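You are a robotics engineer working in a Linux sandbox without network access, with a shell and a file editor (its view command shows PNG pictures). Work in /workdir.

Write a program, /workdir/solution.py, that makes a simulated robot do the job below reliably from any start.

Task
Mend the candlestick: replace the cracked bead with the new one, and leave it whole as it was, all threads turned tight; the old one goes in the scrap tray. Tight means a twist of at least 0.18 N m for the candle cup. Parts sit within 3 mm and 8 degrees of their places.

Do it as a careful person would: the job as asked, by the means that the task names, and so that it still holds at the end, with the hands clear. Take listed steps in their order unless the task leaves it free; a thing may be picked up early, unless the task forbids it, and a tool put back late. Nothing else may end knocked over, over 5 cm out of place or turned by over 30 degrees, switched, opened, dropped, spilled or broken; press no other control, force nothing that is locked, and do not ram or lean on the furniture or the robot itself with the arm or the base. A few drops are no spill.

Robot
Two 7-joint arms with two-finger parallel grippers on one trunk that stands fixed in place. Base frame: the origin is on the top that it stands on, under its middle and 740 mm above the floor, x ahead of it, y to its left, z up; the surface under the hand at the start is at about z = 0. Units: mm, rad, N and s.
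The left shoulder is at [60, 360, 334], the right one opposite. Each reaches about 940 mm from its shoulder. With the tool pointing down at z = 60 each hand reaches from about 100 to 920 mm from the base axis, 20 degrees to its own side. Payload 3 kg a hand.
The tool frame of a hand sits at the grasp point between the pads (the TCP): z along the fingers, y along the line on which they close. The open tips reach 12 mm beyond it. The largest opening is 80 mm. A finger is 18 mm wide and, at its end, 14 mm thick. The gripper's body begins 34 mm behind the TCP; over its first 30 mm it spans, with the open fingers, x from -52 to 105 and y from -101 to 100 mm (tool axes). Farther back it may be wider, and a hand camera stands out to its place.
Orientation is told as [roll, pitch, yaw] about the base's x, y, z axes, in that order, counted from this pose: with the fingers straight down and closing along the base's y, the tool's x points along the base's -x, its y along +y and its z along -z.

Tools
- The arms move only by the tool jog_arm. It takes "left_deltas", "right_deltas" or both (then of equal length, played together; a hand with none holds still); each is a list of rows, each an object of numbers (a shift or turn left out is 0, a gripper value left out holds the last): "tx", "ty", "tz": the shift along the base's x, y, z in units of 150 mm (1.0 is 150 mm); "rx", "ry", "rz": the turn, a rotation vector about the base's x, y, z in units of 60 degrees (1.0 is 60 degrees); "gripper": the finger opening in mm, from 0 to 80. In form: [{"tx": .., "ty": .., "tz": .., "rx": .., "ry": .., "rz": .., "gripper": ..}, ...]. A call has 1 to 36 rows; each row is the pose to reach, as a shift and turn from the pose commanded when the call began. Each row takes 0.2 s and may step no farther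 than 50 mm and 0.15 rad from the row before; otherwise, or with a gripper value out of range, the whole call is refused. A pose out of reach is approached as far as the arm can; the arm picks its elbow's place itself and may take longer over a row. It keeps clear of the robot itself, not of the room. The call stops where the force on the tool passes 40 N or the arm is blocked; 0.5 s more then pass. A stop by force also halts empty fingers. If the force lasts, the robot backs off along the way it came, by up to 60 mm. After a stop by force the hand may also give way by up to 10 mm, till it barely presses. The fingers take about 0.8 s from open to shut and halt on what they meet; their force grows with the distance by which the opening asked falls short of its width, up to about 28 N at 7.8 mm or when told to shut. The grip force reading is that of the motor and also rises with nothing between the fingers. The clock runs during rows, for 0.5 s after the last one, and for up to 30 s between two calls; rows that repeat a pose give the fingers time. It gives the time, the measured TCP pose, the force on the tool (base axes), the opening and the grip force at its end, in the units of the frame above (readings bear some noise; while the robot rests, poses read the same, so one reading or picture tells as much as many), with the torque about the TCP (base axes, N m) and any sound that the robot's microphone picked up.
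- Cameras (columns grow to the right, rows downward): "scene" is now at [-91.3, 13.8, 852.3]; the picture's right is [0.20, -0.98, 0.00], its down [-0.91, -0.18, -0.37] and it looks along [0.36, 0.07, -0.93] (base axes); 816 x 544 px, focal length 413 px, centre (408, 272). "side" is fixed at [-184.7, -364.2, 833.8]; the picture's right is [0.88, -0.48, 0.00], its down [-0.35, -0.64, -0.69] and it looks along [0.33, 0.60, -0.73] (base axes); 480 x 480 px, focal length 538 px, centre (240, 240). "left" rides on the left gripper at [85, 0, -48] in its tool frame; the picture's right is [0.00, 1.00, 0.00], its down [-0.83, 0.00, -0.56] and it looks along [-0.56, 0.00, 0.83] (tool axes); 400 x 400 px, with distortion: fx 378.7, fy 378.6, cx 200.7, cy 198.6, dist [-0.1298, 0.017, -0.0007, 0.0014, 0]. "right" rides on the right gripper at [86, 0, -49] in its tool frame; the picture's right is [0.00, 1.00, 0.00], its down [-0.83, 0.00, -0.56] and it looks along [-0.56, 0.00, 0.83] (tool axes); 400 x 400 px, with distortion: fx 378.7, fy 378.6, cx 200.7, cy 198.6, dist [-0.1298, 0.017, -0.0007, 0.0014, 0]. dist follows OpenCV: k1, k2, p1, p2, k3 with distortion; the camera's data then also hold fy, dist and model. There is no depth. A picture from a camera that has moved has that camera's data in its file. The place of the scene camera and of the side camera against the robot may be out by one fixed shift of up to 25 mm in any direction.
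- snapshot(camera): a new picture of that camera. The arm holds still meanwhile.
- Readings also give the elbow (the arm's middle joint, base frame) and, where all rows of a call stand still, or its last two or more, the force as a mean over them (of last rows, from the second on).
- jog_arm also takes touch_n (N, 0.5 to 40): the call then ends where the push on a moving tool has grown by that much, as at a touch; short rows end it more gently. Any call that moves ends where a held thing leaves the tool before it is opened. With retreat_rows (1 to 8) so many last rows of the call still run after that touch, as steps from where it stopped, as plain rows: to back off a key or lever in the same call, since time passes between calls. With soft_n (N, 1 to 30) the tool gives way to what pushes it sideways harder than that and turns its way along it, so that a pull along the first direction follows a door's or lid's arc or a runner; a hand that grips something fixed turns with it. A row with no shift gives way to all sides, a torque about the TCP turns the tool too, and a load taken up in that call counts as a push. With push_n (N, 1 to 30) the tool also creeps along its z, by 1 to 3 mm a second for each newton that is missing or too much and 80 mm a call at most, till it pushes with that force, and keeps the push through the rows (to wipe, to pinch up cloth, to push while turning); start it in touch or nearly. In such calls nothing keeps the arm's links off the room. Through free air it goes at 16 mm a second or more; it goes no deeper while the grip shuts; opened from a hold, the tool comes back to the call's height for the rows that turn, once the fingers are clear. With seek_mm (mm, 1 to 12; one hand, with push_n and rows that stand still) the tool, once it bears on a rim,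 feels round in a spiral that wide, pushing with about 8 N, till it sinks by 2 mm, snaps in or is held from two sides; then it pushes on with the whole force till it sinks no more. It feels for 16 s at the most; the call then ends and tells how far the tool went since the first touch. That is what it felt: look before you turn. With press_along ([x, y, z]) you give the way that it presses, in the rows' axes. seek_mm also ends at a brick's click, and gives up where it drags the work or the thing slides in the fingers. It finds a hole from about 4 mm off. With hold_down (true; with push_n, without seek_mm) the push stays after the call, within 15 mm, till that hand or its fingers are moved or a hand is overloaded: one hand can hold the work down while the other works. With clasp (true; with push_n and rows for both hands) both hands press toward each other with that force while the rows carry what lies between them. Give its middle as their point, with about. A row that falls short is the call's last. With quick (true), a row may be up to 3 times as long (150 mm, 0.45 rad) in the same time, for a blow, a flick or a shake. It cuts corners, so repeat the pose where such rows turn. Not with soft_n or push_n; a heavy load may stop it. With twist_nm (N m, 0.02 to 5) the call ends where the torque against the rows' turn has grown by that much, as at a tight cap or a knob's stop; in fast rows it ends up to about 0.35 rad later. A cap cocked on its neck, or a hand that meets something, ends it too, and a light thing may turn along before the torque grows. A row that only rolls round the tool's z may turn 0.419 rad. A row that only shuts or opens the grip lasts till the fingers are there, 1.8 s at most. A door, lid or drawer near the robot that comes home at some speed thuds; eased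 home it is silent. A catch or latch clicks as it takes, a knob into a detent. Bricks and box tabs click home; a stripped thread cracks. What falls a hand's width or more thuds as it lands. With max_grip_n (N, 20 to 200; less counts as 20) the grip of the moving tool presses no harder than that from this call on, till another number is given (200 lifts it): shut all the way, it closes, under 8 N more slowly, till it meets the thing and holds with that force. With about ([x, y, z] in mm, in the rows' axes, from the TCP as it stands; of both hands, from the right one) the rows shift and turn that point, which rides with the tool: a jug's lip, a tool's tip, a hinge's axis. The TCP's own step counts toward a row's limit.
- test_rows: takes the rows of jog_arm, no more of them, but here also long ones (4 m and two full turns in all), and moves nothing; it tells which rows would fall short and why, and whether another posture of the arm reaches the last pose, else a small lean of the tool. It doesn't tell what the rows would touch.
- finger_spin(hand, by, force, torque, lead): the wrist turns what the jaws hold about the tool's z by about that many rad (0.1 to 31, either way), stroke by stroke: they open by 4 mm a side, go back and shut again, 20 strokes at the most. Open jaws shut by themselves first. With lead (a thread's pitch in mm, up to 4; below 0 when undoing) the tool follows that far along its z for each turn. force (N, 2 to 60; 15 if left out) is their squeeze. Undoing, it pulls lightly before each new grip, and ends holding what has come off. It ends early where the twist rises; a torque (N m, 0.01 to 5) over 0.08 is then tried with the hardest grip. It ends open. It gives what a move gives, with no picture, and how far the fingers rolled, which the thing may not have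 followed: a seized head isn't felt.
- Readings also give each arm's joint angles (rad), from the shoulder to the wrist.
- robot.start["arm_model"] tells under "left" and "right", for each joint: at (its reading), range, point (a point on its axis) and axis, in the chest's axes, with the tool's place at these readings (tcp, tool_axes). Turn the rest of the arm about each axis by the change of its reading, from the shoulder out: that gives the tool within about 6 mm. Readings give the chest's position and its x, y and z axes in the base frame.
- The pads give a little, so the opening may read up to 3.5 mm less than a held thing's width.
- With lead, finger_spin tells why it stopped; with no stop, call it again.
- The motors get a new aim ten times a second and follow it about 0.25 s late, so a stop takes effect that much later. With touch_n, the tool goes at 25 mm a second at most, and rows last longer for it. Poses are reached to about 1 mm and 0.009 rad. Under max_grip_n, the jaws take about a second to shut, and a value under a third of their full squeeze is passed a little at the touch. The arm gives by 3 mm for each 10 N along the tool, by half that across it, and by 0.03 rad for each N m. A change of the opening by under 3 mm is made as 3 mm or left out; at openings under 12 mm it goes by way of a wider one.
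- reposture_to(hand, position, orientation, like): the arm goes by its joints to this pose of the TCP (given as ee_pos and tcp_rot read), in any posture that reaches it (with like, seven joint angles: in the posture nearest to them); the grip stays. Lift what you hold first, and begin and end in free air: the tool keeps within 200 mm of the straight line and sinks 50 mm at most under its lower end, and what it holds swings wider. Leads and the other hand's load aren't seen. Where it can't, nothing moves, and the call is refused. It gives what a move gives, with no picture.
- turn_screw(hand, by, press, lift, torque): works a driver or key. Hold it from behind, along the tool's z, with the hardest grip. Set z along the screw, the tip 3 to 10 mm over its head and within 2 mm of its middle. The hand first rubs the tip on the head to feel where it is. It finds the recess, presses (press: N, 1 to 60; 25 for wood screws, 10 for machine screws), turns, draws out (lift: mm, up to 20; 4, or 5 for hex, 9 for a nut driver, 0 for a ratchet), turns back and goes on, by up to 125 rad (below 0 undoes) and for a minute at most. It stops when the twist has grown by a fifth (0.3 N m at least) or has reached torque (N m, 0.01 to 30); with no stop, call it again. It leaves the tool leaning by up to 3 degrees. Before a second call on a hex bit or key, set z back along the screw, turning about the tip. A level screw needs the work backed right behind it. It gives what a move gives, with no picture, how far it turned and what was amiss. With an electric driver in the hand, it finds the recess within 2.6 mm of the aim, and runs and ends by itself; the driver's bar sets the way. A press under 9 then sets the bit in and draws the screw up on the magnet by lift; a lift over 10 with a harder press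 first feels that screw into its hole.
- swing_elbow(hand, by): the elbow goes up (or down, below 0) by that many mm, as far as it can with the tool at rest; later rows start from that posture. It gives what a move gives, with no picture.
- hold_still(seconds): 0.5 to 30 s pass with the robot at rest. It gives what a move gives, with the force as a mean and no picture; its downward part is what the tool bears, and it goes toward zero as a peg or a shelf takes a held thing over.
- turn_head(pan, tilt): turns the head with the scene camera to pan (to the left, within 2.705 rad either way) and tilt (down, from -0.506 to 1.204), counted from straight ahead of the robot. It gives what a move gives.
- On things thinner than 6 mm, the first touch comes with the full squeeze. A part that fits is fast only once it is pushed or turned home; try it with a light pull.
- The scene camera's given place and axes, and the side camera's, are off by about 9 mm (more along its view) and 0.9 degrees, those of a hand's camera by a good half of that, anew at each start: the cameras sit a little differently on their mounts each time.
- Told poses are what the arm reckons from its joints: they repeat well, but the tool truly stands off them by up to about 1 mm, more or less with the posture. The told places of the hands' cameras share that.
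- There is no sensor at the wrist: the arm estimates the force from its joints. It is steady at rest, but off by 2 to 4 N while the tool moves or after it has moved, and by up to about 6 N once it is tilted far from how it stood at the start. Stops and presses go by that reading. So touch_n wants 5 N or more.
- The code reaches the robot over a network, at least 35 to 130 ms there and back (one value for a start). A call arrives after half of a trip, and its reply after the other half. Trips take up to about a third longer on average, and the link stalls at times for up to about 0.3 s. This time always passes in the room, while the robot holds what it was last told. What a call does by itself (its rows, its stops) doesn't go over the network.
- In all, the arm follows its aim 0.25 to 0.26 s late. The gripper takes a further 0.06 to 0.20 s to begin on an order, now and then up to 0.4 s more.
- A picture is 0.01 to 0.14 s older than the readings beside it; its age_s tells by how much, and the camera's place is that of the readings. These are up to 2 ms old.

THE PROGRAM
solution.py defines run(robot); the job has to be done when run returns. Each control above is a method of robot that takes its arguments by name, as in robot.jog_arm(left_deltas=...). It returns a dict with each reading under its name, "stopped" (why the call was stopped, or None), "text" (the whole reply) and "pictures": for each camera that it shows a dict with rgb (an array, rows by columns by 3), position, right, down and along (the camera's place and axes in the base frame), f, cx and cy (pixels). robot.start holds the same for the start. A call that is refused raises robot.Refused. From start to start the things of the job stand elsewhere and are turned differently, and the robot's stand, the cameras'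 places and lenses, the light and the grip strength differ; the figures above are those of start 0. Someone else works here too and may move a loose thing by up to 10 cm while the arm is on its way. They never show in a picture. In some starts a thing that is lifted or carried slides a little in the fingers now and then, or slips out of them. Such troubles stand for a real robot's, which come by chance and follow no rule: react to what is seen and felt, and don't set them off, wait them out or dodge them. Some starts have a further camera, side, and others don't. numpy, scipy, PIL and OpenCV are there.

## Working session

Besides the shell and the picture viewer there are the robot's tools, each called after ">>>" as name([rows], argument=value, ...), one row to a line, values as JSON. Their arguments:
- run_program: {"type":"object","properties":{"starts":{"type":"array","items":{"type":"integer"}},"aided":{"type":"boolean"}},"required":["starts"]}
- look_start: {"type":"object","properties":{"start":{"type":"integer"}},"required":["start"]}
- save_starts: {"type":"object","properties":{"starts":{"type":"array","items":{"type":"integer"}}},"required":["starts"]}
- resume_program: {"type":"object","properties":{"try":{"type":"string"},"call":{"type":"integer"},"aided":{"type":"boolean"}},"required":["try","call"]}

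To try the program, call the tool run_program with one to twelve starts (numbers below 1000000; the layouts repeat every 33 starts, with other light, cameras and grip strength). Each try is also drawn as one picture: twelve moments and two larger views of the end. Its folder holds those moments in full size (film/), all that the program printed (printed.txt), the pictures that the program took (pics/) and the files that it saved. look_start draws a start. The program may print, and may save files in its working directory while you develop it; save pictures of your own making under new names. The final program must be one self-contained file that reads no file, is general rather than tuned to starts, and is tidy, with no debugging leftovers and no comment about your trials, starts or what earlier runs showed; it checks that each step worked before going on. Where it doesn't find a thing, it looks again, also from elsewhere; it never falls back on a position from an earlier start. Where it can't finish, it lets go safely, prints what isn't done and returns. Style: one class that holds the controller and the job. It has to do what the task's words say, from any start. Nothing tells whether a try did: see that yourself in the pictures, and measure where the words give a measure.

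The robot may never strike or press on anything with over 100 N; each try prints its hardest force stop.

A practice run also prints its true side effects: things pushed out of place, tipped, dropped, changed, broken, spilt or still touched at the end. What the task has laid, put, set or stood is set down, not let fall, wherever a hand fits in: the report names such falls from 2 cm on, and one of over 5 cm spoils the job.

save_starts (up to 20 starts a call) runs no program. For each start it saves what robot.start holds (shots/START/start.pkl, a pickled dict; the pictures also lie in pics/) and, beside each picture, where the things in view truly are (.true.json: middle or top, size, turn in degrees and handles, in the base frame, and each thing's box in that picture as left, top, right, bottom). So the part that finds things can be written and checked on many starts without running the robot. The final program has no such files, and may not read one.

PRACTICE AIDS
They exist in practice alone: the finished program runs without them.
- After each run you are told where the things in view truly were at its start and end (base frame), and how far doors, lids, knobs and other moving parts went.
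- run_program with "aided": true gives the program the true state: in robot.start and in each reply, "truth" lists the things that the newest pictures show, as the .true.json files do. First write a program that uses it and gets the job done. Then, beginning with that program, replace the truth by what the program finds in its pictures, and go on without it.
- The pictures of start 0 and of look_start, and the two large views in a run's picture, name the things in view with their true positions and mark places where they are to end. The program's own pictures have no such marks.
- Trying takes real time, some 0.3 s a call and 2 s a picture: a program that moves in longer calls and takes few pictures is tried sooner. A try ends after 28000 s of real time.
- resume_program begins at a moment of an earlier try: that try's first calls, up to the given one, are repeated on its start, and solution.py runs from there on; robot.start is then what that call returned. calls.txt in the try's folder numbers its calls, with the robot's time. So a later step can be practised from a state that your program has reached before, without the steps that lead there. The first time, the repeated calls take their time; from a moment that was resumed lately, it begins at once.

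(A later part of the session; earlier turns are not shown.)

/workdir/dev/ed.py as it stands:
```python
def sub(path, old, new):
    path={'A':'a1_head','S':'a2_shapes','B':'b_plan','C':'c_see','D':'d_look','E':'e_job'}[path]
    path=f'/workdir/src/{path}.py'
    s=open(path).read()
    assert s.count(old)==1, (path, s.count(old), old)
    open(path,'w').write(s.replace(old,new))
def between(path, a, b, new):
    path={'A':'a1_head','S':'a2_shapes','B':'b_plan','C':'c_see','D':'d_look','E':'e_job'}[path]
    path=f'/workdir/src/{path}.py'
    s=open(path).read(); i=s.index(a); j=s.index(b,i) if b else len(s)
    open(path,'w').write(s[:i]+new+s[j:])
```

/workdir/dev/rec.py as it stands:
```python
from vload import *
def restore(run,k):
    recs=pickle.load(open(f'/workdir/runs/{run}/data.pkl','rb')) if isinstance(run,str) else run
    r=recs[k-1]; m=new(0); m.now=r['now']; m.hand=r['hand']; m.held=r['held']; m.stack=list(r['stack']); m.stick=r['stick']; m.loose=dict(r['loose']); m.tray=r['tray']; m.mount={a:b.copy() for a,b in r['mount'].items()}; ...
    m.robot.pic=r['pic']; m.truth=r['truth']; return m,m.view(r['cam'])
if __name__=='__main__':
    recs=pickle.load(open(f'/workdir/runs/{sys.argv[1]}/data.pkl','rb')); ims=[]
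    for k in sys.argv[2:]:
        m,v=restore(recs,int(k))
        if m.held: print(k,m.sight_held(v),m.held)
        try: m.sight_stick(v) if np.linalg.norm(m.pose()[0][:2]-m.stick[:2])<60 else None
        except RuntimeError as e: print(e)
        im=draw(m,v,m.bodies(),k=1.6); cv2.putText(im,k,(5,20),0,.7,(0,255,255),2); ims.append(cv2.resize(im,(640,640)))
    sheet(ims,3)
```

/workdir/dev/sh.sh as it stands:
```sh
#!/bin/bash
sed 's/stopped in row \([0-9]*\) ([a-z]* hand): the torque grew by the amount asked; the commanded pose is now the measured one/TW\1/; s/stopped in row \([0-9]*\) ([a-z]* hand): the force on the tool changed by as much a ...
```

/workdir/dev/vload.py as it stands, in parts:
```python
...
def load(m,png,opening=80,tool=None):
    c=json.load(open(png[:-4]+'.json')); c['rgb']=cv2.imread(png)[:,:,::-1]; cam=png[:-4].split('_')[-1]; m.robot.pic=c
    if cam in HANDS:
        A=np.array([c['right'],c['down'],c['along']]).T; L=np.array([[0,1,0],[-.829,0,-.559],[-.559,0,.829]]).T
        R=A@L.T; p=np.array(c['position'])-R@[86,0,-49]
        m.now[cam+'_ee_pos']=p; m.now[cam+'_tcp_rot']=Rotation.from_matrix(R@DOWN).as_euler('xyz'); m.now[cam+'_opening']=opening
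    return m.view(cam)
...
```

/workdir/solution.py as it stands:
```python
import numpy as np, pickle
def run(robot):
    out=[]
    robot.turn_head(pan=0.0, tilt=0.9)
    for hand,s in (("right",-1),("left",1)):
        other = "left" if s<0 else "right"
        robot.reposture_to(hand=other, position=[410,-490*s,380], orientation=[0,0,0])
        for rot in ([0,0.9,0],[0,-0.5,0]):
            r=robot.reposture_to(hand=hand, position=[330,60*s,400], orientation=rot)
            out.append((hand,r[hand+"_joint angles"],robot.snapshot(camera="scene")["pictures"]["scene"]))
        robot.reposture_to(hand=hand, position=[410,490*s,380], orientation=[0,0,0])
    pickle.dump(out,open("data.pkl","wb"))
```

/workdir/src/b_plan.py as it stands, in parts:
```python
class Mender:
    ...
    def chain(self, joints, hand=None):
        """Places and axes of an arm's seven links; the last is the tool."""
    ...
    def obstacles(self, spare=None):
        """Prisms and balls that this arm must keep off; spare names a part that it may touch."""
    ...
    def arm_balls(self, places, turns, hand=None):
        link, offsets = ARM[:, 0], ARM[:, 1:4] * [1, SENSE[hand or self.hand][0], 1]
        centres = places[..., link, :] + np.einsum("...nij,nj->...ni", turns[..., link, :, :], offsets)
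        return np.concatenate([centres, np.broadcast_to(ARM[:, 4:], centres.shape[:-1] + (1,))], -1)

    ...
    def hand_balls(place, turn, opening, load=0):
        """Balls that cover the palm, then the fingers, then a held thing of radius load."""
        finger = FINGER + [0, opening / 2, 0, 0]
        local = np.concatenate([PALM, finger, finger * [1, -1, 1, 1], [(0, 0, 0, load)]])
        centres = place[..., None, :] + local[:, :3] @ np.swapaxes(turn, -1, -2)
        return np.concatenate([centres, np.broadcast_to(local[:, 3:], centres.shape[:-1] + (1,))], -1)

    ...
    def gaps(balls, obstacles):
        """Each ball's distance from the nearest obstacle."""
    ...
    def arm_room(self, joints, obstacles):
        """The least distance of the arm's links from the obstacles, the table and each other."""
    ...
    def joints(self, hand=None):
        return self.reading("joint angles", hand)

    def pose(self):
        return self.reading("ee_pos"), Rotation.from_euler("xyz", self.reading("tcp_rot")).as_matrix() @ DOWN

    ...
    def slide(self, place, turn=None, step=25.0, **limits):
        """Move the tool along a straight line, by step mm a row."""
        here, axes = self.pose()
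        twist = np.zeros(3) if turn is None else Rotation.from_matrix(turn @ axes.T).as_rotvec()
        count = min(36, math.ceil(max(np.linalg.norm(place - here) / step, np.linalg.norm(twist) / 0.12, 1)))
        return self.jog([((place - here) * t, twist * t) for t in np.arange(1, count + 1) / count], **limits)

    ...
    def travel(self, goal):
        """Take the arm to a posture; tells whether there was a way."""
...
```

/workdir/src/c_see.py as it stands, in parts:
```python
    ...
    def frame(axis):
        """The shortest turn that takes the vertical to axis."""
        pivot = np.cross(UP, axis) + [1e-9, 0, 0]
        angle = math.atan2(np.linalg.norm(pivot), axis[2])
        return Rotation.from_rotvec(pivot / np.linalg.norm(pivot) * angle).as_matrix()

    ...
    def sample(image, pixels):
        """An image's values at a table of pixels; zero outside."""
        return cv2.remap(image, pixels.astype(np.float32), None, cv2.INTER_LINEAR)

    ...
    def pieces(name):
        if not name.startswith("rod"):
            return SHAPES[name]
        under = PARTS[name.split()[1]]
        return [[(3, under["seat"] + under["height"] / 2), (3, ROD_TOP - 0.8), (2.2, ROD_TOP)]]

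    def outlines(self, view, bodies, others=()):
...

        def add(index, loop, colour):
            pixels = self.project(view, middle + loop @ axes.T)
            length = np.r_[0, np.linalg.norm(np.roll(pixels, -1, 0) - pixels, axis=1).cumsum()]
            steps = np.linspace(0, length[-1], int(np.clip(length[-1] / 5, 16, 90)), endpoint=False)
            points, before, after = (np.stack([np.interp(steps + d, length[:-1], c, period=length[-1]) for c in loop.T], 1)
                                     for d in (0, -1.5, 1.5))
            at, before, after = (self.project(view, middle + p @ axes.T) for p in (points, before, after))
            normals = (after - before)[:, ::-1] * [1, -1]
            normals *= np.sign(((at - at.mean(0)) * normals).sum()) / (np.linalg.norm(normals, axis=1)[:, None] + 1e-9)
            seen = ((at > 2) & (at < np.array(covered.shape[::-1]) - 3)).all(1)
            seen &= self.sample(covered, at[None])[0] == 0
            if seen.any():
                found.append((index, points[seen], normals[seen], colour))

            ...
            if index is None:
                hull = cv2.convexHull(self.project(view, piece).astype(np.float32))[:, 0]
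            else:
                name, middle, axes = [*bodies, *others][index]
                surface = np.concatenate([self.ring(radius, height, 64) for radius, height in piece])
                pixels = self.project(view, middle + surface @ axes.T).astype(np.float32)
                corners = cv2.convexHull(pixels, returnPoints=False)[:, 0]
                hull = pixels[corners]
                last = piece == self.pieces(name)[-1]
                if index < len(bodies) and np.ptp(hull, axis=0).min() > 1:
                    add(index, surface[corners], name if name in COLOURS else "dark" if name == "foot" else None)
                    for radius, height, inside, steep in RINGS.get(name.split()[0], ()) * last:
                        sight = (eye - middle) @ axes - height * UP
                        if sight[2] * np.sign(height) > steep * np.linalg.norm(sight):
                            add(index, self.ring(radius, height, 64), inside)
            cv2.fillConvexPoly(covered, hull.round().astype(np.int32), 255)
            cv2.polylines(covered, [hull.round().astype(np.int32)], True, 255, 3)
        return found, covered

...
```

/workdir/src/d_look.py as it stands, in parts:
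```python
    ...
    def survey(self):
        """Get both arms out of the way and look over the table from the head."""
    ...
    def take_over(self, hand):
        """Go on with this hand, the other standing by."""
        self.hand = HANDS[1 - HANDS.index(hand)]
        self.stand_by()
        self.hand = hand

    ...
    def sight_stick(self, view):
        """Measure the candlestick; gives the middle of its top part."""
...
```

View /workdir/view/m.png

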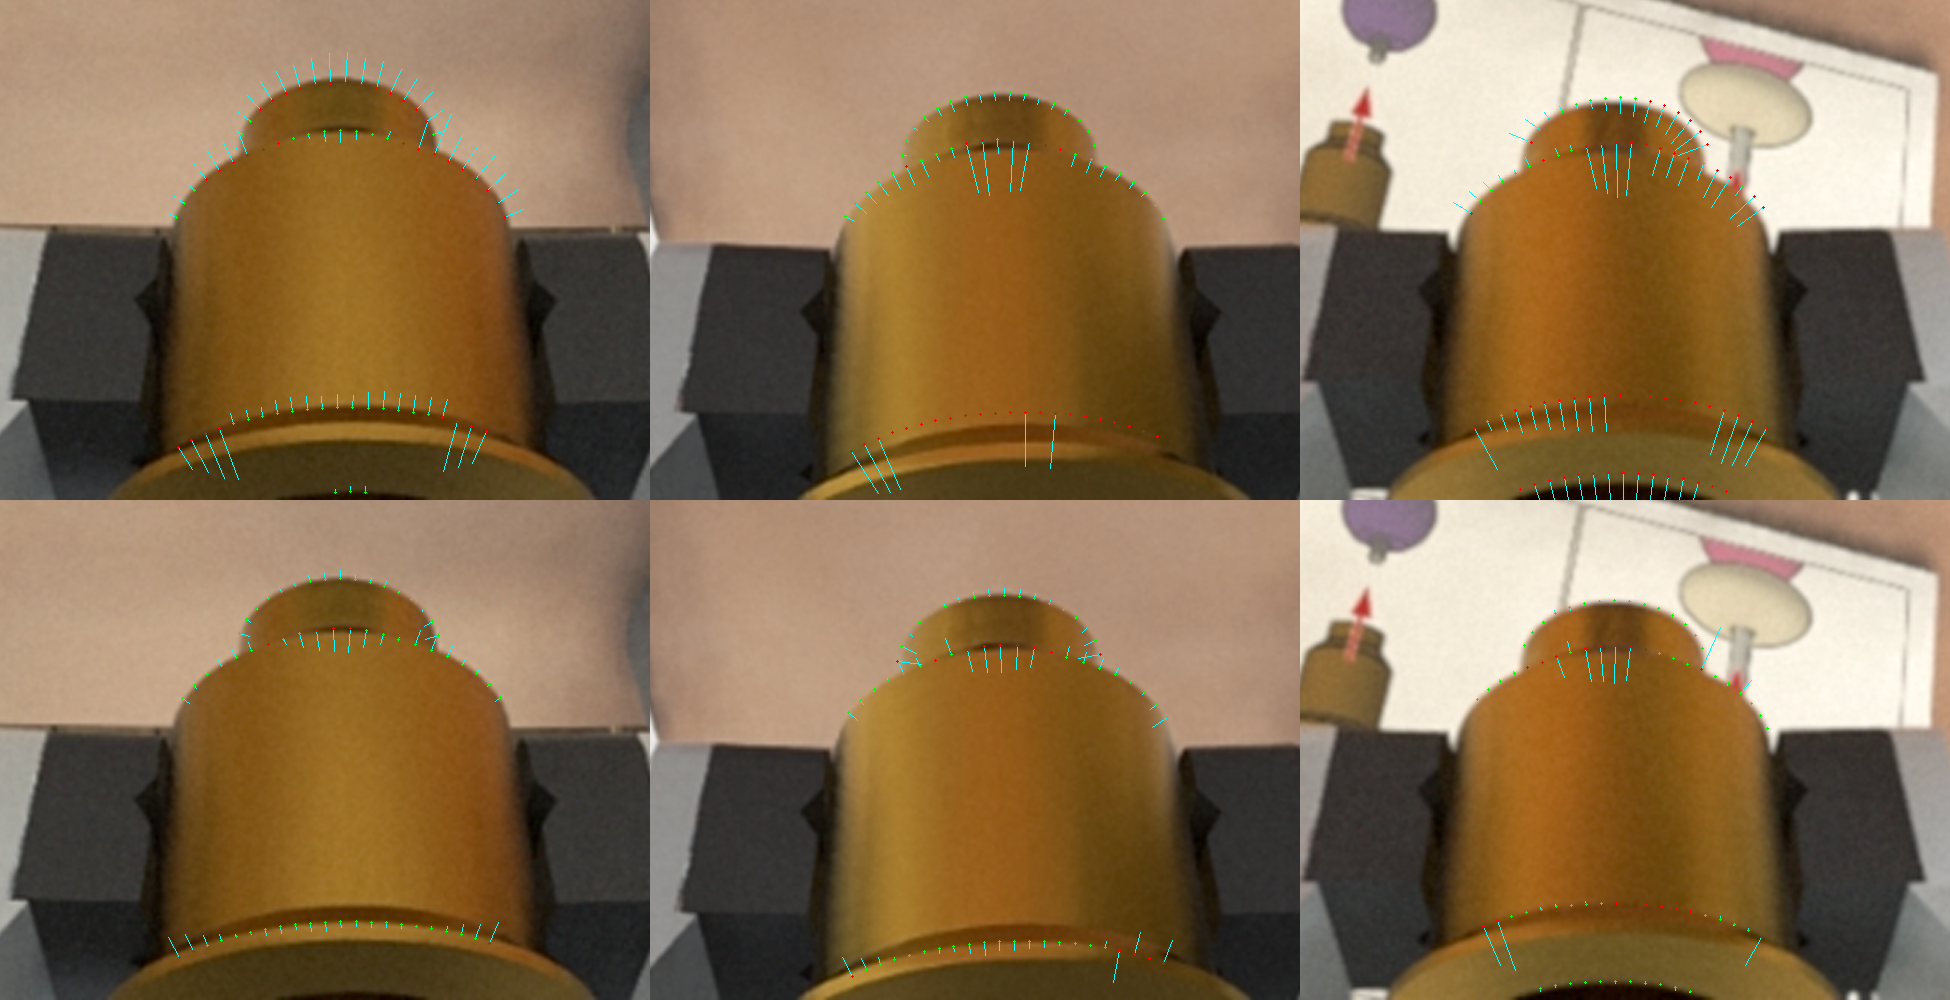

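```bash
cd /workdir/dev; cp -r ../src ../src_ctx4; cat > e1.py <<'E'
from ed import *
sub('C','def add(index, loop, colour):','def add(index, loop, colour, joint=-np.inf):')
sub('C','seen &= self.sample(covered, at[None])[0] == 0','seen &= (self.sample(covered, at[None])[0] == 0) & (points[:, 2] > joint + 0.1)')
sub('C','''                last = piece == self.pieces(name)[-1]
''','''                last, joint = piece == self.pieces(name)[-1], -np.inf if piece == self.pieces(name)[0] else piece[0][1]
''')
sub('C','''else "dark" if name == "foot" else None)''','''else "dark" if name == "foot" else None, joint)''')
E
python3 e1.py; cat > t21.py <<'E'
from rec import *
T={"new": "bead", "cracked": "cracked bead", "flat": "flat bead", "small": "small bead", "cup": "candle cup"}
res={}
for run in sys.argv[1:]:
    recs=pickle.load(open(f'/workdir/runs/{run}/data.pkl','rb'))
    for k in range(2,len(recs)+1):
        r=recs[k-1]
        if r['cam']=='scene' or not r['held'] or recs[k-2]['held']: continue
        m,v=restore(recs,k); p,R=m.pose(); name,centre,axis=m.held
        rod=np.linalg.norm(p[:2]-m.stick[:2])<45 and p[2]>165 and name not in m.stack
        t=np.array(m.truth[T[name]]['centre'])
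        off=0
        if rod:
            try: m.sight_stick(v)
            except RuntimeError: continue
            off=(m.stick-np.mean([m.truth[n]['centre'] for n in ('candlestick foot',)],0))*[1,1,0]
        x=R[:,0]*[1,1,0]; x/=np.linalg.norm(x); F=np.array([x,np.cross(UP,x),UP])
        out=[F@(p+R@centre-t-off)]
        for sp in ((2,1,2),(.5,1,.5)):
            build=lambda vv:[(name,p+R@(centre+vv),m.frame(R@axis))]
            val,sup,mer=m.fit([v],build,np.array(sp,float),(12,6,3,2.5)); out.append(F@(p+R@(centre+val)-t-off))
        print(run[4:],k,name,'rod' if rod else '   ',*[o.round(1) for o in out],val.round(1),sup.round(2),m.truth[T[name]]['tilt'])
        res.setdefault((name=='cup',rod),[]).append(out)
for k,v in res.items(): v=np.array(v); print(k,len(v),'mean',v.mean(0).round(2).tolist(),'sd',v.std(0).round(2).tolist())
E
python3 t21.py 020_start{1,2,3,4,6,10,11,22,15,7,8,9}
```

```text
start1 14 cup     [1.1 0.1 1.2] [0.6 0.5 1.1] [0.7 0.5 1.2] [-0.4 -0.4  0. ] [0.94] 0
start1 18 small     [1.2 0.3 0.1] [-0.2  0.9 -1.2] [ 0.   0.9 -0.1] [-1.1 -0.6 -0.6] [0.82] 0
start1 21 flat     [ 0.8  0.5 -0.2] [0.6 0.3 1. ] [0.5 0.4 0.4] [ 0.1  0.1 -0.7] [0.84] 0
start1 24 cracked     [ 0.4  0.8 -0.3] [-0.2  1.1 -2.7] [0.  1.3 0.2] [ 0.1 -0.5 -0.6] [0.8] 0
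start1 27 new rod [ 0.6 -0.4  0.1] [ 0.6 -0.   1.3] [ 0.5 -0.   1. ] [ 0.5 -0.4 -0.7] [0.88] 0
start1 30 flat rod [-0.4 -0.4 -0.5] [-0.7  0.1  1.1] [-0.8  0.1  0.3] [ 0.2 -0.5 -0.8] [0.83] 0
start1 33 small rod [-0.1 -0.7  0. ] [ 0.1 -0.4  1. ] [-0.  -0.5  0.2] [ 0.2 -0.2 -0.1] [0.76] 1
start1 36 cup rod [-0.1 -0.7  0.3] [ 0.5 -0.1  1.3] [ 0.2 -0.2  1.1] [ 0.3 -0.6 -0.8] [0.93] 0
start2 18 cup     [-0.3 -0.6  1.4] [ 0.6 -1.2  1.8] [ 0.4 -1.2  1.6] [ 0.7  0.6 -0.2] [0.96] 0
start2 22 small     [ 0.2 -0.9  0.3] [-0.  -0.6 -1. ] [ 0.1 -0.6 -0.6] [-0.7 -0.3  0.6] [0.76] 0
start2 25 flat     [-0.2 -0.1  0.3] [ 0.  -1.   1.3] [-0.  -1.   0.9] [ 0.5  0.9 -0.4] [0.96] 0
start2 35 cracked     [-0.3  0.1 -0.3] [-0.9 -0.4  1.3] [-1.1 -0.4  1. ] [-0.2  0.5 -1.5] [0.81] 14
start2 40 new rod [ 0.1  0.  -0.6] [-0.6 -0.5  0.9] [-0.6 -0.5  0.4] [ 0.1  0.6 -1.3] [0.86] 0
start2 43 flat rod [-0.4  0.7  0. ] [-0.7  0.2  1.1] [-0.7  0.2  0.6] [ 0.2  0.6 -0.7] [0.86] 0
start2 46 small rod [-0.5  0.7 -0.4] [-1.   0.1  0.4] [-1.1  0.2 -0. ] [-0.2  0.6 -0.7] [0.73] 1
start2 49 cup rod [-1.2  0.1 -0. ] [-0.  -0.3  1.6] [-0.6 -0.3  1.1] [ 0.7  0.4 -1.1] [0.96] 0
start3 14 cup     [-0.3 -0.1  0.8] [-0.5 -0.9  1.8] [-0.6 -0.9  1.7] [-0.2  0.8 -0.9] [0.89] 0
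start3 18 small     [ 0.6 -0.3  0.4] [ 0.  -0.9  0.8] [ 0.  -0.9  0.7] [-0.2  0.6 -0.6] [0.9] 0
start3 21 flat     [ 0.4 -0.9  0.2] [-1.1 -1.2  1.2] [-1.1 -1.2  1. ] [-0.6  0.3 -1.5] [0.89] 0
start3 24 cracked     [ 0.7 -0.6 -0.7] [-0.3 -0.8  0.9] [-0.4 -0.8  0.2] [-0.3  0.2 -1.4] [0.74] 0
start3 27 new rod [0.3 0.9 0.1] [-0.7  0.4  0.7] [-0.8  0.4  0.5] [-0.5  0.5 -1. ] [0.89] 0
start3 30 flat rod [-1.7 -0.1  0.1] [-1.  -0.3  0.1] [-1.1 -0.3  0.1] [0.5 0.2 0.4] [0.82] 0
start3 33 small rod [-1.3 -0.  -0.8] [-0.8  0.1 -0.1] [-0.9  0.1 -0.4] [ 0.6 -0.1 -0. ] [0.81] 1
start3 36 cup rod [-1.5 -0.9  0.2] [ 0.  -0.5  1.8] [-0.5 -0.5  1.4] [ 0.9 -0.4 -1.2] [0.93] 0
start4 14 cup     [-0.3 -0.   0.5] [0.2 0.3 0.5] [-0.   0.2  0.3] [ 0.3 -0.3  0.2] [0.97] 0
start4 18 small     [ 0.3 -0.2  0.3] [0.3 0.  0.2] [0.3 0.  0.3] [-0.1 -0.2  0. ] [0.91] 0
start4 21 flat     [ 1.1 -0.2 -0.9] [ 0.3 -0.5 -0.2] [ 0.3 -0.5 -0.4] [-0.3  0.2 -0.9] [0.88] 0
start4 24 cracked     [ 0.2 -0.1 -0.2] [ 0.6 -0.5  0.7] [ 0.5 -0.5  0.3] [ 0.6  0.4 -0.2] [0.83] 0
start4 28 new rod [0.2 0.5 0.2] [-0.5 -0.2  1. ] [-0.5 -0.2  0.8] [-0.2  0.8 -0.9] [0.88] 1
start4 31 flat rod [-0.2 -0.3  0.6] [-0.6 -0.5  0.8] [-0.6 -0.6  0.7] [-0.2  0.3 -0.4] [0.84] 1
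start4 34 small rod [ 1.2 -0.1  0. ] [-0.3 -0.4 -2.7] [ 0.1 -0.2  0.7] [-0.4  0.1 -1.2] [0.76] 0
start4 37 cup rod [-1.3 -0.7 -0.6] [-1.1 -0.7 -0.1] [-1.4 -0.8 -0.4] [-0.1  0.1 -0.2] [0.97] 0
start6 14 cup     [ 1.  -0.7  2.3] [ 0.8 -0.5  2.2] [ 0.8 -0.5  2.2] [-0.2 -0.2  0.1] [0.96] 0
start6 18 small     [-1.1 -0.4 -0.4] [-1.2  0.2  0.1] [-1.3  0.2 -0.1] [ 0.  -0.5 -0.3] [0.81] 0
start6 21 flat     [-0.3 -0.7 -0.2] [-0.9 -0.8  1. ] [-0.9 -0.8  0.5] [-0.   0.1 -1. ] [0.83] 0
start6 24 cracked     [-0.8  0.2  0.3] [-1.1  0.1 -1.3] [-1.   0.2  1.2] [ 0.5 -0.  -0.8] [0.77] 0
start6 27 new rod [-0.7 -0.2  0.3] [-0.6 -0.3  1.4] [-0.6 -0.3  1.1] [ 0.5  0.1 -0.6] [0.86] 1
start6 30 flat rod [-0.2 -0.5  0.1] [ 0.1 -0.2  1.4] [ 0.1 -0.2  0.8] [ 0.7 -0.3 -0.3] [0.82] 0
start6 33 small rod [ 0.4 -1.2  0.3] [ 0.4 -1.   1. ] [ 0.4 -1.   0.8] [ 0.3 -0.2 -0.4] [0.83] 0
start6 36 cup rod [-0.9  0.1  0.3] [0.6 0.4 2.1] [0.2 0.4 1.7] [ 1.  -0.2 -1.4] [0.94] 0
start10 14 cup     [-0.2  0.1  1.3] [ 0.5 -0.5  1.2] [ 0.3 -0.4  0.9] [0.5 0.5 0.4] [0.94] 0
start10 18 small     [-0.8 -0.2  0.1] [-1.  -0.8 -0.6] [-0.9 -0.9 -0.2] [-0.3  0.6  0.2] [0.88] 0
start10 21 flat     [-1.1 -0.4  0.4] [-1.  -0.2  0.4] [-1.  -0.2  0.4] [ 0.  -0.2  0.1] [0.92] 0
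start10 24 cracked     [-0.5 -0.2 -0.1] [-0.5 -0.2  0.9] [-0.6 -0.1  0.6] [ 0.4 -0.1 -0.6] [0.98] 0
start10 29 new rod [-0.8  0.2 -0.5] [-0.8 -0.1  0.2] [-0.8 -0.1 -0.1] [ 0.3  0.3 -0.3] [0.97] 0
start10 32 flat     [ 0.5 -0.3  1.7] [1.1 1.7 0.8] [0.9 1.7 0.7] [ 0.8 -2.1  0.7] [0.67] 6
start10 35 flat rod [ 0.  -0.3  0.4] [-0.6  0.3  0.2] [-0.5  0.3  0.4] [-0.4 -0.6 -0.4] [0.93] 1
start10 38 small rod [ 0.2 -0.3 -0.1] [-0.7 -0.  -0.5] [-0.6 -0.  -0.1] [-0.6 -0.3 -0.5] [0.81] 0
start10 41 cup rod [-0.4 -0.2  0.3] [-0.1  0.3  0.9] [-0.5  0.3  0.5] [-0.1 -0.5 -0.2] [0.91] 0
start11 14 cup     [0.3 0.3 2.2] [ 1.9 -0.1  2.5] [ 1.6 -0.1  2.2] [ 1.3  0.4 -0. ] [0.98] 0
start11 18 small     [ 0.9 -0.1  0.2] [ 0.3 -0.8  1.2] [ 0.2 -0.8  0.8] [-0.1  0.7 -0.8] [0.83] 0
start11 21 flat     [ 0.5 -0.5  0.5] [0.3 0.3 1.9] [0.2 0.3 1.4] [ 0.4 -0.8 -0.9] [0.82] 0
start11 24 cracked     [-1.2  0.   0.6] [-0.2 -1.   1.4] [-0.3 -1.   0.9] [0.9 1.  0.3] [0.68] 2
start11 27 new rod [-0.   0.1 -0.1] [-0.5  0.3  2. ] [-0.6  0.3  1.2] [ 0.4 -0.2 -1.3] [0.83] 1
start11 30 flat rod [0.5 0.4 0.1] [-0.   0.3  1.4] [-0.1  0.3  0.6] [-0.1  0.1 -0.7] [0.76] 0
start11 33 small rod [1.  0.3 0.2] [-0.2 -0.3  1.2] [-0.2 -0.3  0.4] [-0.8  0.6 -1. ] [0.68] 3
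start11 37 cup rod [-0.4  0.1 -0.3] [ 0.5 -0.2  1.6] [-0.1 -0.1  1.2] [ 0.3  0.2 -1.5] [0.86] 1
start22 14 cup     [-0.6 -0.1  1.4] [1.3 0.3 1.3] [1.  0.2 1.1] [ 1.6 -0.4  0.3] [0.92] 0
start22 18 small     [ 0.6  0.1 -0.4] [-0.5  0.6 -3.8] [-0.2  0.6 -0.5] [-0.7 -0.5 -0.4] [0.87] 0
start22 21 flat     [-0.1 -0.2  0.1] [-0.  -0.2  0.6] [-0.1 -0.2  0.5] [ 0.2  0.  -0.3] [0.93] 1
start22 24 cracked     [ 0.8 -0.5 -0.4] [ 0.8 -0.6  0.4] [ 0.8 -0.6  0.1] [ 0.3  0.2 -0.4] [0.83] 0
start22 27 new rod [ 0.6  1.4 -0.5] [0.  0.7 0.5] [0.  0.7 0.3] [ 0.   0.7 -1. ] [0.85] 0
start22 30 flat rod [-0.5 -0.  -0.2] [-0.9 -0.   0.7] [-0.9 -0.   0.4] [ 0.1  0.  -0.7] [0.82] 1
start22 33 small rod [ 0.4 -0.   0.2] [-0.1 -0.2  0.8] [-0.1 -0.2  0.6] [-0.1  0.2 -0.6] [0.82] 0
start22 36 cup rod [-0.8 -0.7 -0. ] [ 0.4 -0.8  0.5] [-0.1 -0.8 -0. ] [0.6 0.1 0. ] [0.84] 0
start22 43 cup rod [-0.9 -0.9  0.3] [-0.6 -0.6  0.8] [-0.9 -0.6  0.5] [-0.  -0.3 -0.2] [0.86] 0
start22 50 cup rod [ 0.  -0.2  0.3] [ 0.5 -0.1  1. ] [-0.  -0.1  0.5] [-0.1 -0.1 -0.2] [0.75] 0
start22 57 cup rod [-0.2 -0.  -0.5] [0.8 0.1 0.9] [0.5 0.1 0.6] [ 0.7 -0.1 -1.1] [0.93] 0
start22 64 cup rod [-1.1  0.4 -0.1] [-0.2  0.1  1.2] [-0.5  0.1  0.9] [ 0.6  0.3 -1. ] [0.91] 0
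start22 71 cup rod [-0.7  0.3  0.2] [0.5 0.8 1. ] [-0.3  0.7  0.1] [ 0.3 -0.4  0.1] [0.73] 0
start22 78 cup rod [-1.2  0.9  0.4] [-0.2  0.8  1.6] [-0.5  0.8  1.4] [ 0.8  0.1 -1. ] [0.92] 0
start15 14 cup     [ 0.6 -0.5  1.3] [ 0.5 -0.9  1. ] [ 0.6 -0.9  1. ] [0.  0.4 0.3] [0.96] 0
start15 18 small     [-0.3  0.3 -0.4] [-0.5 -0.4 -0. ] [-0.5 -0.4 -0.2] [-0.   0.7 -0.3] [0.77] 0
start15 21 flat     [-0.7  0.2  0.7] [-0.7 -0.5  0.3] [-0.7 -0.5  0.5] [-0.1  0.7  0.2] [0.75] 0
start15 24 cracked     [-0.3 -0.1  0.7] [-0.1 -0.8  1.7] [-0.1 -0.8  1.3] [ 0.5  0.7 -0.4] [0.75] 0
start15 31 cracked     [ 0.2  0.1 -0.8] [-0.4  0.4  0.2] [-0.5  0.5 -0.3] [-0.2 -0.4 -0.8] [0.84] 1
start15 38 new rod [-0.7  0.6  0.1] [-1.   0.4  1.2] [-1.1  0.4  0.9] [ 0.2  0.2 -0.9] [0.96] 0
start15 41 flat rod [-1.2 -0.1  0.2] [-0.9 -0.1  0.7] [-1.  -0.   0.4] [ 0.3 -0.1 -0. ] [0.85] 0
start15 44 small rod [-0.1  0.5  0.3] [-1.1  0.5 -0.4] [-0.8  0.4  0.4] [-0.5  0.1 -0.5] [0.82] 0
start7 14 cup     [ 0.1 -0.   0.3] [0.4 0.2 0.7] [0.1 0.2 0.4] [ 0.  -0.3 -0.1] [0.88] 1
start7 18 small     [-0.3  0.2 -0.2] [-0.4 -0.1 -2.9] [-0.1 -0.1  0.1] [ 0.3  0.3 -0.2] [0.87] 0
start7 21 flat     [ 0.6  0.2 -0.4] [-0.2 -0.3  0.4] [-0.2 -0.3  0.2] [-0.3  0.6 -1. ] [0.9] 0
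start7 24 cracked     [0.3 0.5 0.4] [-0.1 -0.1  1.1] [-0.2 -0.1  0.8] [-0.1  0.6 -0.7] [0.87] 0
start8 19 cup     [0.6 0.2 0.6] [0.3 0.7 1.2] [0.2 0.7 1. ] [-0.4 -0.5 -0.4] [0.91] 0
start8 23 small     [-0.5 -0.   0. ] [-0.6  0.5 -1.4] [-0.5  0.5 -0.6] [-0.4 -0.5  0.4] [0.97] 0
start8 26 flat     [-0.3  0.4 -0.7] [-0.6 -0.2  0.3] [-0.7 -0.2 -0. ] [ 0.2  0.5 -0.8] [0.91] 0
start8 29 cracked     [ 0.8 -0.1  0.1] [ 0.3 -0.3  0.8] [ 0.2 -0.3  0.3] [-0.3  0.2 -0.5] [0.84] 1
start9 17 cup     [0.7 0.4 0.4] [ 0.2 -0.   1. ] [ 0.2 -0.   0.9] [-0.5  0.4 -0.5] [0.88] 0
start9 21 small     [-0.9  0.5  0.1] [-1.8  0.2 -2. ] [-1.5  0.2 -0.5] [-0.8  0.3  0.1] [0.9] 0
start9 25 flat     [-0.5 -0.1  0.6] [-0.5 -0.1  0.6] [-0.5 -0.1  0.6] [-0.  0. -0.] [0.89] 0
start9 28 cracked     [-0.4  0.2  0.9] [-0.1  0.2  1.3] [-0.1  0.2  1.1] [ 0.3  0.  -0. ] [0.87] 0
(True, False) 12 mean [[0.22, -0.09, 1.14], [0.58, -0.18, 1.35], [0.44, -0.18, 1.23]] sd [[0.55, 0.33, 0.63], [0.57, 0.58, 0.56], [0.54, 0.58, 0.59]]
(False, np.False_) 38 mean [[0.02, -0.07, 0.06], [-0.28, -0.18, 0.15], [-0.27, -0.18, 0.35]] sd [[0.65, 0.38, 0.51], [0.6, 0.62, 1.3], [0.56, 0.64, 0.55]]
(False, True) 27 mean [[-0.12, 0.07, -0.01], [-0.48, -0.04, 0.65], [-0.49, -0.04, 0.48]] sd [[0.67, 0.54, 0.33], [0.45, 0.37, 0.86], [0.45, 0.36, 0.37]]
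(True, True) 14 mean [[-0.75, -0.18, 0.06], [0.12, -0.05, 1.16], [-0.32, -0.06, 0.76]] sd [[0.46, 0.54, 0.31], [0.5, 0.49, 0.54], [0.46, 0.5, 0.59]]
```

```bash
cd /workdir; bash dev/sh.sh 020_start2 250 | grep -n -A62 "take_bead (cracked)" | grep -v "settle\|fit \[" | head -75; echo; bash dev/sh.sh 020_start10 250 | grep -n -B12 -A12 "missed the new" | grep -v "settle\|fit \["
```

```text
181:[195] t=312 cpu=24 take_bead (cracked) left
182-entered row 22 q [1.07,0.5,0.31,1.94,0.38,1.23,0.63] p [86.9,-165.5,136.3] t=314
183-[197] picture 27 left
185-stick [51.75,-145.14,0.0] top [51.85,-145.22,90.0] true [52,-146,81] y-57 t0 [52,-146,90] y-56 t0
186-[199] {'touch_n': 10} p[87.3,-165.5,136.2] yaw -0.53 F[0.3,1.6,-0.8] M[-0.08,0.3,-0.03] op 58.5  None 
188-Trouble: the fingers missed the cracked bead.
189:[205] t=322 cpu=24 take_bead (cracked) left
190-entered row 22 q [1.09,0.5,0.28,1.94,0.4,1.24,0.62] p [86.6,-165.8,135.4] t=324
191-[208] picture 28 left
193-stick [52.0,-144.96,0.0] top [52.12,-145.04,90.0] true [52,-146,81] y-57 t0 [52,-146,90] y-56 t0
194-[210] {'touch_n': 10} p[86.8,-165.9,135.7] yaw -0.52 F[0.8,0.9,-0.2] M[-0.03,0.27,-0.22] op 60.5  None 
196-Trouble: the fingers missed the cracked bead.
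197:[216] t=332 cpu=25 take_bead (cracked) left
198-entered row 22 q [1.07,0.5,0.32,1.94,0.38,1.23,0.64] p [87.0,-164.9,135.8] t=335
199-[219] picture 29 left
201-stick [51.66,-145.43,0.0] top [51.8,-145.49,90.0] true [52,-146,81] y-57 t0 [52,-146,90] y-56 t0
202-[221] {'touch_n': 10} p[87.0,-165.3,135.5] yaw -0.52 F[2.1,1.0,1.0] M[-0.11,0.39,-0.11] op 60.5  None 
204-Trouble: the fingers missed the cracked bead.
205:[227] t=343 cpu=25 take_bead (cracked) left
206-[229] reposture_to REFUSED it found no way there; nothing moved
207-entered row 23 q [0.64,0.52,0.72,2.1,0.33,1.01,0.86] p [91.2,-155.9,136.2] t=347
208-[231] picture 30 left
210-stick [51.62,-144.99,0.0] top [51.68,-145.03,90.0] true [52,-146,81] y-57 t0 [52,-146,90] y-56 t0
211-[233] {'touch_n': 10} p[70.4,-150.8,110.5] yaw -0.26 F[2.1,-0.2,0.5] M[-0.08,0.16,-0.14] op 60.5  None 
213-Trouble: the fingers missed the cracked bead.
214:[239] t=357 cpu=25 take_bead (cracked) left
215-entered row 23 q [0.64,0.52,0.72,2.11,0.33,1.01,0.86] p [91.0,-155.4,135.2] t=358
216-[241] picture 31 left
218-stick [51.87,-145.27,0.0] top [51.95,-145.33,90.0] true [52,-146,81] y-57 t0 [52,-146,90] y-56 t0
219-[243] {'touch_n': 10} p[69.3,-150.0,108.3] yaw -0.26 F[2.3,-0.3,1.6] M[0.02,0.18,-0.23] op 60.5  None 
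221-Trouble: the fingers missed the cracked bead.
222:[249] t=368 cpu=26 take_bead (cracked) left
223-entered row 23 q [0.65,0.52,0.72,2.1,0.33,1.01,0.86] p [91.3,-156.4,135.4] t=368
224-[251] picture 32 left
226-stick [51.84,-145.0,0.0] top [51.9,-145.06,90.0] true [52,-146,81] y-57 t0 [52,-146,90] y-56 t0
227-[253] {'touch_n': 10} p[57.9,-146.6,94.2] yaw -0.26 F[1.0,1.0,0.2] M[0.0,0.26,-0.04] op 60.5  None 
229-Trouble: the fingers missed the cracked bead.
230:[259] t=379 cpu=26 take_bead (cracked) left
231-entered row 23 q [0.65,0.52,0.71,2.1,0.33,1.01,0.86] p [91.8,-156.0,135.4] t=380
232-[261] picture 33 left
234-stick [51.75,-145.09,0.0] top [51.8,-145.13,90.0] true [52,-146,81] y-57 t0 [52,-146,90] y-56 t0
235-[263] {'touch_n': 10} p[64.1,-148.1,102.4] yaw -0.26 F[2.7,-0.3,1.7] M[0.02,0.27,-0.03] op 60.5  None 
237-Trouble: the fingers missed the cracked bead.
238:[269] t=390 cpu=26 take_bead (cracked) left
239-entered row 23 q [0.65,0.51,0.71,2.1,0.34,1.01,0.86] p [91.1,-155.3,135.7] t=391
240-[271] picture 34 left
242-stick [52.01,-144.74,0.0] top [52.08,-144.82,90.0] true [52,-146,81] y-57 t0 [52,-146,90] y-56 t0
243-[273] {'touch_n': 10} p[67.2,-149.8,106.0] yaw -0.26 F[1.9,-0.8,2.5] M[0.06,0.17,-0.11] op 60.5  None 
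245-seized (cracked,[2.21,0.0,1.7],[0.64,-0.0,-0.77]) op 38.4 grip 34.5 true [52,-145,90] y-56 t0 foot [52,-146,81] y-57 t0
246-[279] t=404 cpu=26 scrap () left
247-entered row 12 q [1.05,0.73,0.2,1.76,0.55,0.55,1.52] p [261.2,-297.9,78.3] t=407
248-[282] picture 35 left
249-locate tray ([229.29,-315.72,0.0],2.07,0.96) true [230,-318,12] y-62 t0
250-[282] t=407 cpu=27 scrap () left
251-entered row 16 q [1.28,0.67,0.01,1.86,0.83,0.42,1.6] p [243.3,-290.9,78.4] t=411
252-[285] picture 36 left
253-locate tray ([227.86,-315.69,0.0],2.07,0.96) true [230,-318,12] y-62 t0
254-held True (cracked,[2.65,0.21,0.46],[0.64,-0.0,-0.77]) world [241.82,-293.03,79.12] tilt 14.3 true [242,-294,78] y18 t14
255-[286] {'touch_n': 14} p[231.4,-310.2,33.1] yaw 1.04 F[1.1,1.5,2.8] M[-0.07,0.02,0.04] op 38.4  None 
256-[287] {'touch_n': 10} p[229.0,-313.3,26.1] yaw 1.04 F[-0.2,-0.4,2.0] M[0.08,-0.05,0.08] op 38.4  None 
257-[288] {'touch_n': 6} p[229.4,-313.4,24.1] yaw 1.04 F[0.8,0.3,3.5] M[0.08,-0.04,0.03] op 38.4 [1.292,0.829,0.042,1.735,0.846,0.37,1.593] TOUCH3
258-[291] picture 37 left
259-locate cracked ([232.81,-305.53,18.0],0.00,0.81) true [231,-312,22] y19 t0
260-loose cracked ([230.68,-311.43,22.0],[-0.0,0.0,1.0]) true [231,-312,22] y19 t0
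261-[291] t=420 cpu=33 pick (new) left
262-entered row 102 q [1.61,0.52,-0.24,2.15,-0.72,0.88,-0.65] p [241.4,-115.7,63.7] t=430
263-[294] picture 38 left
264-locate new ([266.59,-88.53,18.0],0.00,0.97) true [268,-89,18] y-3 t0
265-loose new ([267.9,-88.87,18.0],[-0.0,-0.0,1.0]) true [268,-89,18] y-3 t0
266-[294] t=430 cpu=34 pick (new) left
267-entered row 4 q [1.68,0.53,-0.29,2.15,-0.64,0.89,-0.65] p [230.8,-112.5,63.1] t=432
268-[296] picture 39 left
269-locate new ([268.11,-88.78,18.0],0.00,0.96) true [268,-89,18] y-3 t0
270-loose new ([267.89,-88.82,18.0],[-0.0,-0.0,1.0]) true [268,-89,18] y-3 t0
271-[298] {'touch_n': 10} p[263.7,-91.7,18.1] yaw -2.57 F[1.6,1.6,1.2] M[-0.12,-0.04,0.05] op 60.5  None 

168-[194] {'touch_n': 14} p[149.4,-159.0,29.8] yaw 0.25 F[-2.7,3.4,-2.4] M[-0.08,-0.23,0.32] op 38.2  None 
169-[195] {'touch_n': 10} p[144.2,-158.8,24.0] yaw 0.26 F[-2.4,2.9,-1.8] M[-0.27,-0.43,0.18] op 38.2  None 
170-[196] {'touch_n': 6} p[144.3,-159.7,21.6] yaw 0.26 F[-2.9,5.2,-1.1] M[-0.37,-0.46,0.37] op 38.2 [0.97,0.271,-0.009,2.829,0.67,0.74,0.037] TOUCH3
171-[199] picture 26 right
172-locate cracked ([140.97,-156.78,18.0],0.00,0.92) true [141,-160,22] y-100 t0
173-loose cracked ([142.02,-160.11,24.0],[0.55,-0.45,0.7]) true [141,-160,22] y-100 t0
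174-[199] t=305 cpu=37 pick (new) right
175-entered row 25 q [1.15,0.39,0.08,2.33,0.29,1.09,0.22] p [142.9,9.1,63.5] t=312
176-[202] picture 27 right
177-locate new ([107.41,-20.01,18.0],0.00,0.98) true [108,-20,18] y134 t0
178-loose new ([108.6,-19.47,18.0],[-0.0,0.0,1.0]) true [108,-20,18] y134 t0
179-[205] {'touch_n': 10} p[114.0,-13.7,20.3] yaw 0.78 F[-2.1,2.3,0.3] M[-0.22,-0.59,0.17] op 60.3 [1.162,0.463,0.113,2.407,0.332,0.937,0.209] TOUCH10
180:Trouble: the fingers missed the new bead.
181-[207] t=320 cpu=38 pick (new) right
182-entered row 96 q [1.01,0.24,-0.03,2.73,1.35,0.88,0.22] p [152.0,-43.7,56.3] t=324
183-[210] picture 28 right
184-locate new ([104.82,-18.17,18.0],0.00,0.96) true [108,-20,18] y134 t0
185-loose new ([108.52,-19.42,18.0],[0.0,0.0,1.0]) true [108,-20,18] y134 t0
186-[212] {'touch_n': 10} p[113.4,-22.0,17.3] yaw -0.51 F[-1.8,3.4,-2.3] M[-0.03,-0.19,0.0] op 60.3  None 
188-seized (new,[3.39,-0.0,2.8],[0.75,0.0,-0.66]) op 38.1 grip 30.2 true [108,-19,18] y134 t0 foot [159,128,81] y-55 t0
189-[217] t=334 cpu=39 thread () right
190-entered row 19 q [1.14,-0.06,0.19,2.63,2.06,0.44,0.7] p [169.3,93.2,188.8] t=338
191-[220] picture 29 right
192-held True (new,[3.86,0.34,2.33],[0.75,0.0,-0.66]) world [168.51,97.44,190.16] tilt 0.0 true [168,98,190] y88 t0
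```

```bash
cd /workdir; bash dev/sh.sh 020_start2 250 | grep  -v "settle\|fit \[\|picture\|locate\|touch_n\|push_n" | awk 'NR<75' | cut -c1-150 | grep -v "^stick\|^seized\|^loose\|^held"; cat > dev/t22.py <<'E'
from rec import *
def report(m,q,op=60,spare=None):
    ob=m.obstacles(spare); pl,tu=m.chain(np.array(q)); arm=m.arm_balls(pl,tu); hb=m.hand_balls(pl[6],tu[6],op)[:-1]
    g=m.gaps(arm[4:],ob); h=m.gaps(hb,ob)
    print(m.hand,'tcp',pl[6].round(1),'arm',g.min().round(1),'ball',4+g.argmin(),arm[4+g.argmin()].round(),'hand',h.min().round(1),h.argmin(),hb[h.argmin()].round(),'room',m.arm_room(np.array(q),ob).round(1))
if __name__=='__main__':
    m,v=restore('020_start2',27); m.overview=v; report(m,[1.07,0.5,0.31,1.94,0.38,1.23,0.63],60,'cracked'); report(m,[0.64,0.52,0.72,2.1,0.33,1.01,0.86],60,'cracked')
    m,v=restore('020_start10',27); m.overview=v; report(m,[1.162,0.463,0.113,2.407,0.332,0.937,0.209],60,'new')
E
cd dev; python3 t22.py; grep -c REFUSED ../runs/020_*/log.txt
```

```text
[0] t=0 cpu=0 survey () right
[0] t=0 cpu=0 stand_by () right
entered row 0 q [-0.3,-0.58,-0.04,2.5,-0.03,1.21,-0.33] p [410.2,-490.0,380.5] t=1
[1] t=1 cpu=0 stand_by () left
entered row 2 q [-0.13,-0.58,-0.19,2.5,-0.11,1.22,0.55] p [410.6,489.7,379.8] t=6
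handicap right 55.33
handicap left 5.05
[5] t=7 cpu=2 stand_by () right
entered row 1 q [-0.79,-0.62,0.37,2.5,0.22,1.24,-0.16] p [410.1,-490.0,380.1] t=10
[6] t=10 cpu=2 calibrate () left
entered row 16 q [0.97,-0.18,0.53,2.43,0.12,0.87,-0.67] p [88.7,-106.4,265.9] t=15
[10] reposture_to REFUSED it found no way there; nothing moved
[11] reposture_to REFUSED it found no way there; nothing moved
[12] reposture_to REFUSED it found no way there; nothing moved
[14] reposture_to REFUSED it found no way there; nothing moved
[16] reposture_to REFUSED it found no way there; nothing moved
[18] reposture_to REFUSED it found no way there; nothing moved
Trouble: the left arm has no clear way there.
[18] t=23 cpu=3 stand_by () left
entered row 2 q [-0.31,-0.58,-0.05,2.51,-0.02,1.22,0.46] p [409.2,490.5,380.0] t=27
[20] t=27 cpu=3 calibrate () right
entered row 18 q [2.49,-1.32,-0.9,2.92,-0.87,1.46,-2.39] p [56.6,-95.5,265.8] t=35
entered row 18 q [2.52,-1.5,-0.96,2.98,-0.95,1.59,-2.32] p [53.4,-116.5,252.3] t=37
entered row 4 q [1.96,-0.48,-0.59,2.72,-0.01,1.39,0.46] p [75.7,-103.7,240.8] t=42
Trouble: the right arm has no clear way there.
[30] t=42 cpu=3 stand_by () right
entered row 0 q [0.97,-1.19,-0.92,2.42,-0.83,1.66,0.42] p [409.9,-490.2,380.1] t=46
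[32] t=46 cpu=3 calibrate () left
entered row 15 q [1.04,-0.16,0.47,2.42,0.1,0.87,-0.91] p [86.0,-110.3,266.6] t=51
[36] reposture_to REFUSED it found no way there; nothing moved
entered row 7 q [0.58,0.06,0.99,2.25,-0.07,0.86,-2.84] p [64.9,-164.6,251.8] t=55
entered row 23 q [0.66,0.22,0.69,2.1,0.42,1.19,0.88] p [100.6,-151.5,241.3] t=62
[42] reposture_to REFUSED it found no way there; nothing moved
entered row 23 q [-0.02,0.26,1.61,2.34,-0.36,0.84,1.57] p [58.9,-140.1,235.8] t=67
mount [-0.9418,2.3664,-10.6772,-0.0056,-0.0032,-0.0019] stick [53.17,-143.41,0.0] true [53,-144,81] y-59 t0 tray (241.57,-318.13,2.06) [230,-318,12] y
[45] t=67 cpu=7 unscrew () left
[47] reposture_to REFUSED it found no way there; nothing moved
entered row 19 q [-0.0,0.27,1.61,2.33,-0.36,0.86,0.55] p [53.0,-143.1,239.4] t=74
[55] t=88 cpu=7 unscrew () left
[57] reposture_to REFUSED it found no way there; nothing moved
[58] reposture_to REFUSED it found no way there; nothing moved
entered row 11 q [0.0,0.27,1.6,2.33,-0.36,0.85,-1.56] p [52.8,-143.6,239.0] t=95
[67] t=109 cpu=8 unscrew () left
[70] reposture_to REFUSED it found no way there; nothing moved
entered row 9 q [0.01,0.23,1.59,2.33,-0.31,0.85,-2.12] p [52.8,-143.8,238.7] t=119
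[79] t=132 cpu=10 unscrew () left
[81] reposture_to REFUSED it found no way there; nothing moved
entered row 11 q [0.01,0.22,1.59,2.33,-0.29,0.84,-1.61] p [51.9,-143.9,239.1] t=139
[90] t=152 cpu=11 unscrew () left
[91] reposture_to REFUSED it found no way there; nothing moved
entered row 11 q [0.01,0.21,1.59,2.33,-0.29,0.84,-1.61] p [51.8,-144.2,239.2] t=159
[104] t=175 cpu=12 unscrew () left
[106] reposture_to REFUSED it found no way there; nothing moved
entered row 11 q [0.0,0.22,1.6,2.33,-0.29,0.84,-1.61] p [51.9,-144.0,239.4] t=181
[116] t=195 cpu=13 unscrew () left
[118] reposture_to REFUSED it found no way there; nothing moved
entered row 11 q [0.01,0.22,1.59,2.33,-0.29,0.85,-1.61] p [52.4,-144.0,239.2] t=203
[132] t=220 cpu=15 unscrew () left
[133] reposture_to REFUSED it found no way there; nothing moved
entered row 11 q [0.01,0.21,1.6,2.33,-0.29,0.84,-1.61] p [51.5,-144.5,239.6] t=227
left tcp [  88.1 -166.9  137.9] arm 21.9 ball 27 [  97. -274.  212.   10.] hand 19.5 7 [  92. -263.  200.   21.] room 21.9
left tcp [  92.  -158.   136.7] arm 50.8 ball 27 [ 129. -259.  210.   10.] hand 35.3 0 [ 101. -249.  175.   17.] room 50.8
right tcp [113.9 -14.4  19.8] arm 21.5 ball 22 [200.  71. 162.  46.] hand 2.1 6 [76. 69. 58. 17.] room 21.5
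../runs/020_start1/log.txt:2
../runs/020_start10/log.txt:0
../runs/020_start11/log.txt:3
../runs/020_start15/log.txt:138
../runs/020_start2/log.txt:23
../runs/020_start22/log.txt:4
../runs/020_start3/log.txt:2
../runs/020_start4/log.txt:1
../runs/020_start6/log.txt:0
../runs/020_start7/log.txt:0
../runs/020_start8/log.txt:14
../runs/020_start9/log.txt:1
```

```bash
cd /workdir; ls exp; mkdir -p exp; cat > exp/p5.py <<'E'

def prepare(m):
    def go():
        r=m.robot
        m.survey(); m.take_over('left')
        m.stick=np.array([52.,-145,0])
        for q,turnyaw in (([0.66,0.22,0.69,2.1,0.42,1.19,0.88],None),):
            print('travel',m.travel(np.array(q)), m.joints(), m.pose()[0], m.joints('right'))
        p,R=m.pose()
        keys = ("tx", "ty", "tz", "rx", "ry", "rz")
        for d in ([0,-120,0],[-150,0,0],[0,0,-150],[-40,0,-150],[0,100,0]):
            rows=[dict(zip(keys,[*(np.array(d)/150*t),0,0,0])) for t in np.arange(1,31)/30]
            rep=r.test_rows(left_deltas=rows); print(d,{k:v for k,v in rep.items() if k not in('pictures',)})
        # move until stall
        for d in ([0,-120,0],[-150,0,60]):
            m.slide(p+d,R,6); print('went',d,m.pose()[0]-p,m.joints().tolist(),m.now['text'][:600]); m.slide(p,R,6)
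    m.run=go
E
cat src/*.py dev/log.py exp/p5.py > solution.py
```

```text
e1.py
e2.py
```

>>> run_program(starts=[2], aided=true)

```text
start 2: the program ran to its end; ended at 37 s after 18 calls; force stops 0; side effects: none; picture: runs/023_start2/film.png
truly, at the start (base frame, mm): candlestick foot middle [53.0, -144.0, 81.0], turned -59.0 degrees; large bead middle [53.0, -144.0, 51.0], turned -59.0 degrees; bead middle [268.0, -89.0, 18.0], turned -3.0 degrees; flat bead middle [53.0, -144.0, 117.0], turned -59.0 degrees; small bead middle [53.0, -144.0, 140.0], turned -59.0 degrees; candle cup middle [53.0, -144.0, 173.0], turned -59.0 degrees; cracked bead middle [53.0, -144.0, 90.0], turned -59.0 degrees; scrap tray top [230.0, -318.0, 4.0], turned -62.0 degrees; candlestick leaflet middle [427.0, -97.0, 133.0], turned -92.0 degrees
truly, at the end (base frame, mm): candlestick foot middle [53.0, -144.0, 81.0], turned -59.0 degrees; large bead middle [53.0, -144.0, 51.0], turned -59.0 degrees; bead middle [268.0, -89.0, 18.0], turned -3.0 degrees; flat bead middle [53.0, -144.0, 117.0], turned -59.0 degrees; small bead middle [53.0, -144.0, 140.0], turned -59.0 degrees; candle cup middle [53.0, -144.0, 173.0], turned -59.0 degrees; cracked bead middle [53.0, -144.0, 90.0], turned -59.0 degrees; scrap tray top [230.0, -318.0, 4.0], turned -62.0 degrees; candlestick leaflet middle [427.0, -97.0, 133.0], turned -92.0 degrees; scrap tray middle [230.0, -318.0, 12.0], turned -62.0 degrees
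```

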